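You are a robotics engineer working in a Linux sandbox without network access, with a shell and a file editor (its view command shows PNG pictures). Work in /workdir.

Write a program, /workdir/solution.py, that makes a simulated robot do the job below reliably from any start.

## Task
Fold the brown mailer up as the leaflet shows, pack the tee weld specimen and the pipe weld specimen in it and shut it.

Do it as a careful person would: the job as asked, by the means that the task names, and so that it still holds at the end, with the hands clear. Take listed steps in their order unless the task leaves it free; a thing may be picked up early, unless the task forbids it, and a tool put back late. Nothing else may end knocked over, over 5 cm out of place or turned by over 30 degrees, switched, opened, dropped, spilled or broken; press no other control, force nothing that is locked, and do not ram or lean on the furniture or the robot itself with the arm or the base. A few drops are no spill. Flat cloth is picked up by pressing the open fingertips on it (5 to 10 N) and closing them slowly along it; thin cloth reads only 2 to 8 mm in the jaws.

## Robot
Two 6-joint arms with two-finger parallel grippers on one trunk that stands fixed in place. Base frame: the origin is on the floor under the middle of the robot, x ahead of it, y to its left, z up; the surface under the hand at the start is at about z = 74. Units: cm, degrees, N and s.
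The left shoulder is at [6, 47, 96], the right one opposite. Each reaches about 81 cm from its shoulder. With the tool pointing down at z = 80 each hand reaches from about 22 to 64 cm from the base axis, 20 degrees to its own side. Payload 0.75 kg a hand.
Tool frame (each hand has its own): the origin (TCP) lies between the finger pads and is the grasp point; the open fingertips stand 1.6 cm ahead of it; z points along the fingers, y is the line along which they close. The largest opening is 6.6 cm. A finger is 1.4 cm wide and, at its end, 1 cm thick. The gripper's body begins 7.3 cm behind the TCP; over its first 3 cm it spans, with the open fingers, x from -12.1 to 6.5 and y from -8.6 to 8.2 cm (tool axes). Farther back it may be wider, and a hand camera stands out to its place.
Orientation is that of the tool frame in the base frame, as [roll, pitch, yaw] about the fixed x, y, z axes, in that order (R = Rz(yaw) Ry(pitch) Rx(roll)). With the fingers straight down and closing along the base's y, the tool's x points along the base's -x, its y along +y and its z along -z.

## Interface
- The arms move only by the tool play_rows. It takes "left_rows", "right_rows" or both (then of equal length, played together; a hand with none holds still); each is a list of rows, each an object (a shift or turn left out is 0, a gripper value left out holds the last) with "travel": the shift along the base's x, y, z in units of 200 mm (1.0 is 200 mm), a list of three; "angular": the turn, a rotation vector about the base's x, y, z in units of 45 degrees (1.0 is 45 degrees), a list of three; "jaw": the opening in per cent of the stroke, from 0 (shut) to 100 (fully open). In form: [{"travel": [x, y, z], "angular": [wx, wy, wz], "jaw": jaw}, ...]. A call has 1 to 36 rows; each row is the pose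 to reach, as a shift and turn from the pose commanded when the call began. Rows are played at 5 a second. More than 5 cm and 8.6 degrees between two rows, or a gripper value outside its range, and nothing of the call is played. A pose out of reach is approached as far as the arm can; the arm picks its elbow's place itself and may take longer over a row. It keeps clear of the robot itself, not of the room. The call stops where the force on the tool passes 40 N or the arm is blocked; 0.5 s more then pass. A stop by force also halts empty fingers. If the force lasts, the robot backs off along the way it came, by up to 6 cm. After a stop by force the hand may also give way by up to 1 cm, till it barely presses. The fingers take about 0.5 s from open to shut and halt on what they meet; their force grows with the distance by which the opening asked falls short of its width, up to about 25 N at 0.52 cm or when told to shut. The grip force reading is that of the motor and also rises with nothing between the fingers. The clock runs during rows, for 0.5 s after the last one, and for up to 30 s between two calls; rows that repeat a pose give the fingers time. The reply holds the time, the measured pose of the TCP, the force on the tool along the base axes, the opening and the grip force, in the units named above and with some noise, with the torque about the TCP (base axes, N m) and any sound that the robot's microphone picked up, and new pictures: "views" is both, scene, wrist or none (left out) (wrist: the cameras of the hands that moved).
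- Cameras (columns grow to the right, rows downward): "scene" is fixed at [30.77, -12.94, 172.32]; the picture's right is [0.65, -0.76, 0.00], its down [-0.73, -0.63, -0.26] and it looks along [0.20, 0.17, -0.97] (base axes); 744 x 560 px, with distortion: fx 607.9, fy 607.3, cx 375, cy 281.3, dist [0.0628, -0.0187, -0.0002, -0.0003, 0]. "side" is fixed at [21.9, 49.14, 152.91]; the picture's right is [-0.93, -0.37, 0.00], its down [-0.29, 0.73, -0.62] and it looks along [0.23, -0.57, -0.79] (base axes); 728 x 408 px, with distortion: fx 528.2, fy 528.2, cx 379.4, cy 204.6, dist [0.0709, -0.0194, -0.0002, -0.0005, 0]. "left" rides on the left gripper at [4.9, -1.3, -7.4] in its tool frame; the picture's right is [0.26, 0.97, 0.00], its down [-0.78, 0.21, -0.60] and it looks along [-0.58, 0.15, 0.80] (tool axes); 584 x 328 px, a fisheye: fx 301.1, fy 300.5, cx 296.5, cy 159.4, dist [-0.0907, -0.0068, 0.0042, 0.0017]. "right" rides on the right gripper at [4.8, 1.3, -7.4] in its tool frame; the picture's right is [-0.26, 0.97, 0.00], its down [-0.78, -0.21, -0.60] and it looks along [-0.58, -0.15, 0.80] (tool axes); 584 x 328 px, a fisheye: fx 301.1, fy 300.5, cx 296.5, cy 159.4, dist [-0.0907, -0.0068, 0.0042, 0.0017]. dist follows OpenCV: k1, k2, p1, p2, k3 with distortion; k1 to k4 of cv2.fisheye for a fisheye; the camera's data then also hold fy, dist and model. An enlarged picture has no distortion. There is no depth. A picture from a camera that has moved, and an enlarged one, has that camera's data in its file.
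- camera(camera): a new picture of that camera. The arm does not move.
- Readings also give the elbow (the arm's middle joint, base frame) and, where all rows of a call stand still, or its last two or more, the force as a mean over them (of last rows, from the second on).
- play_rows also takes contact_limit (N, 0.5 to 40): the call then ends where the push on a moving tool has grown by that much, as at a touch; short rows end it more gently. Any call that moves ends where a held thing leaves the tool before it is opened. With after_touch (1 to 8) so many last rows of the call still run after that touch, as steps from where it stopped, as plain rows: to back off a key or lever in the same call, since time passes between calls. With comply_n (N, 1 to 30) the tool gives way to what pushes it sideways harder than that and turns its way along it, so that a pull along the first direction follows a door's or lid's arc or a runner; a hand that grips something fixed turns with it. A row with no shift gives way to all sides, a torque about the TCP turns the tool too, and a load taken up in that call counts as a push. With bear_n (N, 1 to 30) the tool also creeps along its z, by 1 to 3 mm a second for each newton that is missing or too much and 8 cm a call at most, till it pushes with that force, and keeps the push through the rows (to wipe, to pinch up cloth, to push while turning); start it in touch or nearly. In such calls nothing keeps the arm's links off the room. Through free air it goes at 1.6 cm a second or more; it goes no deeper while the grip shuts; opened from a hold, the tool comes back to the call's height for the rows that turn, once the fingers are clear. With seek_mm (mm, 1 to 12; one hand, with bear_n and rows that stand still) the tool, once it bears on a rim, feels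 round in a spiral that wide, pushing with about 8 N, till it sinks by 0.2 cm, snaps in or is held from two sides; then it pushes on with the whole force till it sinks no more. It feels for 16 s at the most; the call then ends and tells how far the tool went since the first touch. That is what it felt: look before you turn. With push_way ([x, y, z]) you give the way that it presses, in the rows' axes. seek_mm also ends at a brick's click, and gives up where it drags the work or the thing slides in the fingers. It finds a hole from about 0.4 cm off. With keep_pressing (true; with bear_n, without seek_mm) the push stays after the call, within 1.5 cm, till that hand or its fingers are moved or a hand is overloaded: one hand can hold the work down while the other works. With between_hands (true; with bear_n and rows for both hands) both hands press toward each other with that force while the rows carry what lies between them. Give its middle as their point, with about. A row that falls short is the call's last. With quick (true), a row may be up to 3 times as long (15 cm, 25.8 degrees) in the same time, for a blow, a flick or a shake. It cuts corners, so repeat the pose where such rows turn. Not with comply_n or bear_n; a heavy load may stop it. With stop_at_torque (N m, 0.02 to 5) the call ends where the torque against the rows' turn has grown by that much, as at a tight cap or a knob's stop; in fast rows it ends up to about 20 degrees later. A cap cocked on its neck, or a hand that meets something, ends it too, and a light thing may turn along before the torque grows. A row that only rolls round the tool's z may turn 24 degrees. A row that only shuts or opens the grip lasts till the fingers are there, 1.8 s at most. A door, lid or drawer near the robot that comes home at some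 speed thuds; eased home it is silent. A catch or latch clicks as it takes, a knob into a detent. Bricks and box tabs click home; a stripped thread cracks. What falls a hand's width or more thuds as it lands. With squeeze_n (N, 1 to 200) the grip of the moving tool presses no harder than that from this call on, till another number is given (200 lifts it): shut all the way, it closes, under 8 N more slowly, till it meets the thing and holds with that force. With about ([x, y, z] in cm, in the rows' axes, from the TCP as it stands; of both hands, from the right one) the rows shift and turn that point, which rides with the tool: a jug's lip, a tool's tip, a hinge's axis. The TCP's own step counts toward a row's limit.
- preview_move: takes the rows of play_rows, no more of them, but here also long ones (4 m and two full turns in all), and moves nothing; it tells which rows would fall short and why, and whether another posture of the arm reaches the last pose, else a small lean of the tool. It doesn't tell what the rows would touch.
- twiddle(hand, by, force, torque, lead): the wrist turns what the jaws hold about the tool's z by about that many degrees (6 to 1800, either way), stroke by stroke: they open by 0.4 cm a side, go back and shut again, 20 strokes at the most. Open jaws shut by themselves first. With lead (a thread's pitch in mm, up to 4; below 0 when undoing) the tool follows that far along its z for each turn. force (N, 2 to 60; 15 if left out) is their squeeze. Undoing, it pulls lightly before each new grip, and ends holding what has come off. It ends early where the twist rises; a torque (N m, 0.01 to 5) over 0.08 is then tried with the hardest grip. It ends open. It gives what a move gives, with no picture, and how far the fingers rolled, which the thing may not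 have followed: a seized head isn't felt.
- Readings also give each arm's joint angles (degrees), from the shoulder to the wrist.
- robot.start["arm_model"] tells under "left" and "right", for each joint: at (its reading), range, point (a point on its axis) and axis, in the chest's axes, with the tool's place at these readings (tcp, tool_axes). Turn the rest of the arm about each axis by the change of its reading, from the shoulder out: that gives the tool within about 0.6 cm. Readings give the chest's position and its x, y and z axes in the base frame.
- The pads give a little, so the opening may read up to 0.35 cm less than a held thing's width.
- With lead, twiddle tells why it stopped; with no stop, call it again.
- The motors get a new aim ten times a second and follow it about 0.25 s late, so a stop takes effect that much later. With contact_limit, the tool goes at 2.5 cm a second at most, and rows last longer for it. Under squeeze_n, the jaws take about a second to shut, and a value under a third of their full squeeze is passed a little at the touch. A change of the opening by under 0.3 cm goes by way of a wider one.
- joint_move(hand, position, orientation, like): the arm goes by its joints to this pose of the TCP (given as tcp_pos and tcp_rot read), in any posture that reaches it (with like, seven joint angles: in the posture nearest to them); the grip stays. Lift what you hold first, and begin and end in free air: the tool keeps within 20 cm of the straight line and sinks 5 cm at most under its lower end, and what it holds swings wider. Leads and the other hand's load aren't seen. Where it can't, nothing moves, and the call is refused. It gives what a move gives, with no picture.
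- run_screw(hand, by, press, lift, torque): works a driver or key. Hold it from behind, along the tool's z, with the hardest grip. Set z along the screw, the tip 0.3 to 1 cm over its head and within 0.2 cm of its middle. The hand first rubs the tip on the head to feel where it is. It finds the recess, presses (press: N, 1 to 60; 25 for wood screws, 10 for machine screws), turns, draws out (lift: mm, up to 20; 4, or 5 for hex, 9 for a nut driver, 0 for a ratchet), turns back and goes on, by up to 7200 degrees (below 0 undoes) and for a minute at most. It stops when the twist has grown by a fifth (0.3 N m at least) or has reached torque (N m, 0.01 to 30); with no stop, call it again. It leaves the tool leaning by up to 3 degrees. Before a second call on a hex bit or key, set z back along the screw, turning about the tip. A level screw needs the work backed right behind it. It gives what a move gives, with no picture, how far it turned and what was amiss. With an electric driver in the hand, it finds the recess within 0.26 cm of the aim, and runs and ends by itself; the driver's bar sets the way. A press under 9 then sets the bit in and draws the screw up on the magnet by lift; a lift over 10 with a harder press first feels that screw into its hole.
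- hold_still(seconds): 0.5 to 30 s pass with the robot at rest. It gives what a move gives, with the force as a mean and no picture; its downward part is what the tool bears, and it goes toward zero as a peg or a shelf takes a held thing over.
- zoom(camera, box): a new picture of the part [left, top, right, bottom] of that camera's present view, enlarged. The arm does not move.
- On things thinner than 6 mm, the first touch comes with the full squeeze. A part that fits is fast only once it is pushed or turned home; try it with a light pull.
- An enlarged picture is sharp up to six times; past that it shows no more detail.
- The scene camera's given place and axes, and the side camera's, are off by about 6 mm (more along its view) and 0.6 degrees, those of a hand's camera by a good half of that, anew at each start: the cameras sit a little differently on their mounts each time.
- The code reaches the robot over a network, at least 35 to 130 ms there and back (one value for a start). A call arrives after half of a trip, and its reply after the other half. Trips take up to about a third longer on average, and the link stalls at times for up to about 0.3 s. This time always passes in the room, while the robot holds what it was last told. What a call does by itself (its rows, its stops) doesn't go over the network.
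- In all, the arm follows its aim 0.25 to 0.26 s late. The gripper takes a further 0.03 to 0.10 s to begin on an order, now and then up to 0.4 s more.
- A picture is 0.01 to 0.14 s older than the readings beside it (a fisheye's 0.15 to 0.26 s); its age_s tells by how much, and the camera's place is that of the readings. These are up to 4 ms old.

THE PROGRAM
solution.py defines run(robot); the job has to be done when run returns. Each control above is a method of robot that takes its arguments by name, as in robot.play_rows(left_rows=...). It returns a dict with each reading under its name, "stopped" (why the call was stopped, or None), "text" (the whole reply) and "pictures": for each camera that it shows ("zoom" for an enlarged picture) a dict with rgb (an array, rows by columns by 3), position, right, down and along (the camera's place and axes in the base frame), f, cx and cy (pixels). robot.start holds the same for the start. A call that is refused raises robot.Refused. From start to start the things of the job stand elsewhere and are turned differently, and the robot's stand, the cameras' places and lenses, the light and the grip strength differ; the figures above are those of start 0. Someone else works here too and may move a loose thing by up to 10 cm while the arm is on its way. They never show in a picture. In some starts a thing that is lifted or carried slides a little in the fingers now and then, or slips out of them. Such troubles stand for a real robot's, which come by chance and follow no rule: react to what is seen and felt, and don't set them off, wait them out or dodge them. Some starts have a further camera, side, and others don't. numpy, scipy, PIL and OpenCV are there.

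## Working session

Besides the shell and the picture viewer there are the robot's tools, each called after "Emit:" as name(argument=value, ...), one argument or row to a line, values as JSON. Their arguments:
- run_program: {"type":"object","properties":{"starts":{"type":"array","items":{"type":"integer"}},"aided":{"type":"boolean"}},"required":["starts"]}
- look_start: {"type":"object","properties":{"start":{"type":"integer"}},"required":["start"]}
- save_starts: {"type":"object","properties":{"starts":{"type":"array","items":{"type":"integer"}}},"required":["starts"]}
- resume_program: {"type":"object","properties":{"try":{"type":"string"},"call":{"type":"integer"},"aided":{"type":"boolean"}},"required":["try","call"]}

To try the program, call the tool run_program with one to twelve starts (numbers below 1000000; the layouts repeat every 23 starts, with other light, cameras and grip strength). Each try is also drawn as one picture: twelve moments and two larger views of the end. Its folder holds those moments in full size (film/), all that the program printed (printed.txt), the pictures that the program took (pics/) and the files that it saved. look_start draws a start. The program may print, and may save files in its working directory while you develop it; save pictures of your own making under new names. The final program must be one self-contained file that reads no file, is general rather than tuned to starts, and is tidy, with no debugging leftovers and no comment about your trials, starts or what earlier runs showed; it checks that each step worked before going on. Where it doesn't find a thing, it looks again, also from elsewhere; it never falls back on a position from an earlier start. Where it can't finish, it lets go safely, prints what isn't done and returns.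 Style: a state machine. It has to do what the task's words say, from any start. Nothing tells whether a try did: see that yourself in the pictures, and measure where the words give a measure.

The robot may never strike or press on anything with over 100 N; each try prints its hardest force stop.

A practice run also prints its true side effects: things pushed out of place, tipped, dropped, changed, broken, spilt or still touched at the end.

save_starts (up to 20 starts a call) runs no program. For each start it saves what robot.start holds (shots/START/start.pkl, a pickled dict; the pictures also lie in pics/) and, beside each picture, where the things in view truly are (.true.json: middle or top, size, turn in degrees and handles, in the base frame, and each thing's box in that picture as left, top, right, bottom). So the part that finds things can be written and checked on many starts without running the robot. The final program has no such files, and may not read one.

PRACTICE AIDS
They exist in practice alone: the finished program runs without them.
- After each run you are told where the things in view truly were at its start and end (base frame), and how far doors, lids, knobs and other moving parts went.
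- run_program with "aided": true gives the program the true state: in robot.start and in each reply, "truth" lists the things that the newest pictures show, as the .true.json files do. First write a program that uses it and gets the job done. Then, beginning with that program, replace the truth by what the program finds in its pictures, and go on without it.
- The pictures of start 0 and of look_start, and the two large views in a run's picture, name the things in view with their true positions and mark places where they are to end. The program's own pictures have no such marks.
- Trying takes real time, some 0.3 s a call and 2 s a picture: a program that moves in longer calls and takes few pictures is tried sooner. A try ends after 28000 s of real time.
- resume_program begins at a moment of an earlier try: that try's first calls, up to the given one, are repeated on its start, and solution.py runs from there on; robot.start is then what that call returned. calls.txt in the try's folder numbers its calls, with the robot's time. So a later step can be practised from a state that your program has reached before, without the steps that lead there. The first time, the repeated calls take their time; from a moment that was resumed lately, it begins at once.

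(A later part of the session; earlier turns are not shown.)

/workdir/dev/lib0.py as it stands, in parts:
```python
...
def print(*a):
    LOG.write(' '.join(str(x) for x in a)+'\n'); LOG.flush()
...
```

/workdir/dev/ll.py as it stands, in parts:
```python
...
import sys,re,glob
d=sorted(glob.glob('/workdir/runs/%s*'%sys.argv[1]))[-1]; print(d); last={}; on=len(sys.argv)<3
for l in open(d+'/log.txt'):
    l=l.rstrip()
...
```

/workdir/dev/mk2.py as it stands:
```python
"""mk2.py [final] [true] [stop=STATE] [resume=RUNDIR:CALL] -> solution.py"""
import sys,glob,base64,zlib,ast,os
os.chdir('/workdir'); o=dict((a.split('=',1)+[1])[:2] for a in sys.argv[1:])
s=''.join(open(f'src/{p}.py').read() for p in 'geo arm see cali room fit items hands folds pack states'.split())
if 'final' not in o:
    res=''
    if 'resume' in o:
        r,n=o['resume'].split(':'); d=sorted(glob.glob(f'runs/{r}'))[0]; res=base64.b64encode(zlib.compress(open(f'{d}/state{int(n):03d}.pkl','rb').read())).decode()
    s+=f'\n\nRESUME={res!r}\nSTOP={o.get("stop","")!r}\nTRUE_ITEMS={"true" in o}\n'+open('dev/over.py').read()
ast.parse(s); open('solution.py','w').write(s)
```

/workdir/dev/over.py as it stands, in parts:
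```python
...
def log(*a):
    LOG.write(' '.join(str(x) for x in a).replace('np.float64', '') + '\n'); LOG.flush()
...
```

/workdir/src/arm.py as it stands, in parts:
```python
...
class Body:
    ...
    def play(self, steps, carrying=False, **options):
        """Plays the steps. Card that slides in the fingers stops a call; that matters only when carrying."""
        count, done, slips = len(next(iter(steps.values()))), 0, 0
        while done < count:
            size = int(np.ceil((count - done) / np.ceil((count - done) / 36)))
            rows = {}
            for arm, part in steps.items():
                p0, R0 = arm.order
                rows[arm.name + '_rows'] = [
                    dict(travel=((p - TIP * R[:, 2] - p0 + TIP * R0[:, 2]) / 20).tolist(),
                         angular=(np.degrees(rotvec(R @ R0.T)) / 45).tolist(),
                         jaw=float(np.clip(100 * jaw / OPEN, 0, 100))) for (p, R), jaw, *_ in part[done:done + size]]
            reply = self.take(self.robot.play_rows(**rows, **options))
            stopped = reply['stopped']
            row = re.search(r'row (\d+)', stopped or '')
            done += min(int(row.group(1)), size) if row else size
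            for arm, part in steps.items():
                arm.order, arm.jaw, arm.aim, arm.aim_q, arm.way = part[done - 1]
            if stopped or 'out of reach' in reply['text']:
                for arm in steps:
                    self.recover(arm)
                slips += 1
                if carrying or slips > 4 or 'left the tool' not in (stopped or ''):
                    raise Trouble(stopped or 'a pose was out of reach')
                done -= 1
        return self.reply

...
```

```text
truly, at the end (base frame, cm): brown mailer middle [29.6, -13.2, 74.2], turned -94.0 degrees; tee weld specimen middle [36.3, -38.5, 74.8], turned -56.0 degrees; brown mailer inside top [30.0, -13.2, 74.3], turned -94.0 degrees; pipe weld specimen middle [51.4, 21.8, 74.8], turned 126.0 degrees; brown mailer right inner wall middle [28.4, -32.0, 74.2], turned to 0.4 degrees (shut 90.0, open 0.0); brown mailer right wall top middle [28.6, -28.8, 74.2], turned to 0.8 degrees (shut 90.0, open 0.0); brown mailer left inner wall middle [30.9, 5.5, 74.2], turned to -0.0 degrees (shut 90.0, open 0.0); brown mailer right outer wall middle [28.8, -25.5, 74.2], turned to -0.0 degrees (shut 90.0, open 0.0); brown mailer right front ear middle [20.9, -23.9, 74.2], turned to 0.1 degrees (shut 90.0, open 0.0); brown mailer left wall top middle [30.7, 2.3, 74.2], turned to 0.5 degrees (shut 90.0, open 0.0); brown mailer right back ear middle [36.8, -25.0, 74.2], turned to 0.4 degrees (shut 90.0, open 0.0); brown mailer left outer wall middle [30.5, -0.9, 74.2], turned to -0.0 degrees (shut 90.0, open 0.0); brown mailer left front ear middle [22.4, -1.5, 74.2], turned to 0.0 degrees (shut 90.0, open 0.0); brown mailer left back ear middle [38.3, -2.5, 74.2], turned to 0.0 degrees (shut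 90.0, open 0.0); brown mailer right lid wing middle [45.0, -24.6, 74.2], turned to 0.1 degrees (shut 90.0, open 0.0); brown mailer front wall middle [21.6, -12.7, 74.2], turned to 0.1 degrees (shut 90.0, open 0.0)
truly, parts that move: brown mailer left inner wall turns from 90 (shut) to 0 (open) degrees: -0 at the start, -0 to -0 on the way, -0 at the end; brown mailer left wall top turns from 90 (shut) to 0 (open) degrees: -0 at the start, -0 to 0.5 on the way, 0.5 at the end; brown mailer left outer wall turns from 90 (shut) to 0 (open) degrees: -0 at the start, -0.1 to -0 on the way, -0 at the end; brown mailer left back ear turns from 90 (shut) to 0 (open) degrees: 0 at the start, 0 to 0.1 on the way, 0 at the end; brown mailer left lid wing turns from 90 (shut) to 0 (open) degrees: 0 at the start, 0 to 0 on the way, 0 at the end; brown mailer left front ear turns from 90 (shut) to 0 (open) degrees: -0 at the start, -0 to -0 on the way, 0 at the end; brown mailer back wall turns from 90 (shut) to 0 (open) degrees: -0 at the start, -0 to -0 on the way, -0 at the end; brown mailer lid turns from 90 (shut) to 0 (open) degrees: -0 at the start, -0 to -0 on the way, -0 at the end

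start 38: the program ran to its end; ended at 333 s after 235 calls; force stops 0; side effects: none; picture: runs/056_start38/film.png
truly, at the start (base frame, cm): brown mailer middle [29.4, -0.1, 74.1], turned -125.0 degrees; tee weld specimen middle [32.2, -30.2, 74.8], turned 70.0 degrees; brown mailer inside top [29.7, -0.4, 74.3], turned -125.0 degrees; pipe weld specimen middle [53.8, 36.4, 74.8], turned -165.0 degrees; brown mailer left inner wall middle [40.1, 15.3, 74.1], turned to -0.0 degrees (shut 90.0, open 0.0); brown mailer left wall top middle [38.3, 12.7, 74.1], turned to -0.0 degrees (shut 90.0, open 0.0); brown mailer left outer wall middle [36.4, 10.0, 74.1], turned to -0.0 degrees (shut 90.0, open 0.0); brown mailer left front ear middle [29.3, 13.6, 74.1], turned to -0.0 degrees (shut 90.0, open 0.0); brown mailer left back ear middle [42.3, 4.6, 74.1], turned to 0.0 degrees (shut 90.0, open 0.0); brown mailer front wall middle [22.7, 4.5, 74.1], turned to 0.0 degrees (shut 90.0, open 0.0); brown mailer right back ear middle [29.5, -13.9, 74.1], turned to 0.0 degrees (shut 90.0, open 0.0); brown mailer right lid wing middle [36.6, -17.8, 74.1], turned to 0.0 degrees (shut 90.0, open 0.0); brown mailer left lid wing middle [48.5, -0.8, 74.1], turned to 0.0 degrees (shut 90.0, open 0.0); brown mailer back wall middle [36.0, -4.8, 74.1], turned to -0.0 degrees (shut 90.0, open 0.0); brown mailer right outer wall middle [22.3, -10.2, 74.1], turned to -0.0 degrees (shut 90.0, open 0.0); brown mailer lid middle [42.5, -9.3, 74.1], turned to -0.0 degrees (shut 90.0, open 0.0)
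truly, at the end (base frame, cm): brown mailer middle [29.4, -0.1, 74.1], turned -125.0 degrees; tee weld specimen middle [41.3, -32.3, 74.8], turned 70.0 degrees; brown mailer inside top [29.7, -0.4, 74.3], turned -125.0 degrees; pipe weld specimen middle [53.8, 36.4, 74.8], turned -165.0 degrees; brown mailer right back ear middle [29.5, -13.9, 74.1], turned to 0.0 degrees (shut 90.0, open 0.0); brown mailer right inner wall middle [18.6, -15.5, 74.1], turned to -0.0 degrees (shut 90.0, open 0.0); brown mailer left front ear middle [29.3, 13.6, 74.1], turned to -0.0 degrees (shut 90.0, open 0.0); brown mailer right lid wing middle [36.6, -17.8, 74.1], turned to 0.0 degrees (shut 90.0, open 0.0); brown mailer right wall top middle [20.5, -12.9, 74.1], turned to -0.0 degrees (shut 90.0, open 0.0); brown mailer right outer wall middle [22.3, -10.2, 74.1], turned to -0.0 degrees (shut 90.0, open 0.0); brown mailer left inner wall middle [40.1, 15.3, 74.1], turned to -0.0 degrees (shut 90.0, open 0.0); brown mailer left wall top middle [38.3, 12.7, 74.1], turned to -0.0 degrees (shut 90.0, open 0.0); brown mailer left outer wall middle [36.4, 10.0, 74.1], turned to -0.0 degrees (shut 90.0, open 0.0); brown mailer front wall middle [22.7, 4.5, 74.1], turned to 0.0 degrees (shut 90.0, open 0.0); brown mailer right front ear middle [16.4, -4.8, 74.1], turned to -0.0 degrees (shut 90.0, open 0.0); brown mailer back wall middle [36.0, -4.8, 74.1], turned to -0.0 degrees (shut 90.0, open 0.0)
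truly, parts that move: brown mailer left inner wall turns from 90 (shut) to 0 (open) degrees: -0 at the start, -0 to -0 on the way, -0 at the end; brown mailer left wall top turns from 90 (shut) to 0 (open) degrees: -0 at the start, -0 to -0 on the way, -0 at the end; brown mailer left outer wall turns from 90 (shut) to 0 (open) degrees: -0 at the start, -0 to -0 on the way, -0 at the end; brown mailer left front ear turns from 90 (shut) to 0 (open) degrees: -0 at the start, -0 to -0 on the way, -0 at the end; brown mailer left back ear turns from 90 (shut) to 0 (open) degrees: 0 at the start, 0 to 0 on the way, 0 at the end; brown mailer front wall turns from 90 (shut) to 0 (open) degrees: 0 at the start, 0 to 0 on the way, 0 at the end; brown mailer right back ear turns from 90 (shut) to 0 (open) degrees: 0 at the start, 0 to 0 on the way, 0 at the end; brown mailer right lid wing turns from 90 (shut) to 0 (open) degrees: 0 at the start, 0 to 0 on the way, 0 at the end

start 41: the program ran to its end; ended at 459 s after 247 calls; force stops 0; side effects: none; picture: runs/056_start41/film.png
truly, at the start (base frame, cm): brown mailer middle [37.6, -4.7, 74.1], turned -118.0 degrees; tee weld specimen middle [63.3, -26.2, 74.8], turned -124.0 degrees; brown mailer inside top [38.0, -4.9, 74.3], turned -118.0 degrees; pipe weld specimen middle [61.0, 14.7, 74.8], turned -105.0 degrees; monitor power key middle [54.2, -74.4, 102.2], slid to -0.0 (shut 0.0, open 0.2); teaching monitor middle [37.7, -101.5, 121.9], turned to 0.0 degrees (shut -8.0, open 3.0); screen lift column middle [46.3, -104.7, 93.3], slid to -0.0 (shut -5.0, open 15.0); short square tube offcut middle [-8.0, 71.0, 106.1], turned 180.0 degrees
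truly, at the end (base frame, cm): brown mailer middle [37.0, 0.0, 74.1], turned -90.0 degrees; tee weld specimen middle [54.7, -30.4, 74.8], turned -124.0 degrees; brown mailer inside top [37.4, 0.0, 74.3], turned -90.0 degrees; pipe weld specimen middle [51.8, 23.0, 74.8], turned -105.0 degrees; brown mailer left front ear middle [30.5, 11.3, 76.6], turned to 0.8 degrees (shut 90.0, open 0.0); brown mailer right front ear middle [30.5, -11.2, 76.6], turned to 0.0 degrees (shut 90.0, open 0.0); brown mailer left inner wall middle [37.0, 18.8, 74.2], turned to -0.0 degrees (shut 90.0, open 0.0); brown mailer right inner wall middle [37.0, -18.7, 74.3], turned to -0.0 degrees (shut 90.0, open 0.0); brown mailer left wall top middle [37.0, 15.6, 74.2], turned to 0.7 degrees (shut 90.0, open 0.0); brown mailer right wall top middle [37.0, -15.5, 74.2], turned to 0.8 degrees (shut 90.0, open 0.0); brown mailer left outer wall middle [37.0, 12.3, 74.2], turned to 0.3 degrees (shut 90.0, open 0.0); brown mailer right outer wall middle [37.0, -12.3, 74.2], turned to 0.6 degrees (shut 90.0, open 0.0); brown mailer left back ear middle [44.3, 11.3, 76.0], turned to 1.1 degrees (shut 90.0, open 0.0); brown mailer right back ear middle [44.3, -11.2, 75.9], turned to 0.0 degrees (shut 90.0, open 0.0); brown mailer right lid wing middle [50.5, -10.3, 81.2], turned to 4.5 degrees (shut 90.0, open 0.0); brown mailer left lid wing middle [50.6, 10.4, 81.1], turned to 1.1 degrees (shut 90.0, open 0.0)
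truly, parts that move: monitor power key slides from 0 (shut) to 2 (open) mm: -0 at the start, -0 to -0 on the way, -0 at the end; teaching monitor turns from -8 (shut) to 3 (open) degrees: 0 at the start, 0 to 0 on the way, 0 at the end; screen lift column slides from -50 (shut) to 150 (open) mm: -0 at the start, -0 to -0 on the way, -0 at the end; brown mailer left front ear turns from 90 (shut) to 0 (open) degrees: -0 at the start, -0 to 0.9 on the way, 0.8 at the end; brown mailer left inner wall turns from 90 (shut) to 0 (open) degrees: -0 at the start, -0 to -0 on the way, -0 at the end; brown mailer left wall top turns from 90 (shut) to 0 (open) degrees: -0 at the start, -0 to 0.8 on the way, 0.7 at the end; brown mailer left outer wall turns from 90 (shut) to 0 (open) degrees: -0 at the start, -0.1 to 1 on the way, 0.3 at the end; brown mailer front wall turns from 90 (shut) to 0 (open) degrees: 0 at the start, 0 to 105.4 on the way, 60.2 at the end

start 45: the program ran to its end; ended at 383 s after 220 calls; force stops 0; side effects: none; picture: runs/056_start45/film.png
truly, at the start (base frame, cm): brown mailer middle [33.3, 7.0, 74.1], turned -60.0 degrees; tee weld specimen middle [58.5, -15.7, 74.8], turned -97.0 degrees; brown mailer inside top [33.6, 7.2, 74.3], turned -60.0 degrees; pipe weld specimen middle [57.7, 33.8, 74.8], turned 127.0 degrees; monitor power key middle [49.2, -64.4, 102.2], slid to -0.0 (shut 0.0, open 0.2); screen lift column middle [41.3, -94.7, 93.3], slid to -0.0 (shut -5.0, open 15.0); teaching monitor middle [32.7, -91.5, 121.9], turned to 0.0 degrees (shut -8.0, open 3.0); short square tube offcut middle [-13.0, 81.0, 106.1], turned 180.0 degrees
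truly, at the end (base frame, cm): brown mailer middle [36.9, -0.3, 74.1], turned -91.0 degrees; tee weld specimen middle [50.1, -22.8, 74.8], turned -97.0 degrees; brown mailer inside top [37.3, -0.3, 74.3], turned -91.0 degrees; pipe weld specimen middle [57.7, 33.8, 74.8], turned 127.0 degrees; brown mailer left inner wall middle [37.1, 18.4, 74.2], turned to -0.0 degrees (shut 90.0, open 0.0); brown mailer right inner wall middle [36.7, -19.1, 74.3], turned to -0.0 degrees (shut 90.0, open 0.0); brown mailer left front ear middle [30.6, 11.0, 76.6], turned to 0.3 degrees (shut 90.0, open 0.0); brown mailer right front ear middle [30.3, -11.5, 76.6], turned to 0.0 degrees (shut 90.0, open 0.0); brown mailer left wall top middle [37.1, 15.3, 74.2], turned to 0.9 degrees (shut 90.0, open 0.0); brown mailer right wall top middle [36.8, -15.9, 74.2], turned to 0.7 degrees (shut 90.0, open 0.0); brown mailer left outer wall middle [37.1, 12.0, 74.2], turned to 0.3 degrees (shut 90.0, open 0.0); brown mailer right outer wall middle [36.8, -12.6, 74.2], turned to 0.7 degrees (shut 90.0, open 0.0); brown mailer left back ear middle [44.4, 10.8, 75.9], turned to 0.6 degrees (shut 90.0, open 0.0); brown mailer right back ear middle [44.2, -11.7, 75.9], turned to 0.0 degrees (shut 90.0, open 0.0); brown mailer left lid wing middle [50.7, 9.9, 81.0], turned to 0.5 degrees (shut 90.0, open 0.0); brown mailer right lid wing middle [50.3, -10.8, 81.2], turned to 5.4 degrees (shut 90.0, open 0.0)
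truly, parts that move: monitor power key slides from 0 (shut) to 2 (open) mm: -0 at the start, -0 to -0 on the way, -0 at the end; screen lift column slides from -50 (shut) to 150 (open) mm: -0 at the start, -0 to -0 on the way, -0 at the end; teaching monitor turns from -8 (shut) to 3 (open) degrees: 0 at the start, 0 to 0 on the way, 0 at the end; brown mailer left inner wall turns from 90 (shut) to 0 (open) degrees: -0 at the start, -0 to -0 on the way, -0 at the end; brown mailer left back ear turns from 90 (shut) to 0 (open) degrees: 0 at the start, 0 to 0.6 on the way, 0.6 at the end; brown mailer left wall top turns from 90 (shut) to 0 (open) degrees: -0 at the start, -0 to 1 on the way, 0.9 at the end; brown mailer left lid wing turns from 90 (shut) to 0 (open) degrees: 0 at the start, 0 to 0.6 on the way, 0.5 at the end; brown mailer left outer wall turns from 90 (shut) to 0 (open) degrees: -0 at the start, -0.1 to 0.6 on the way, 0.3 at the end
```

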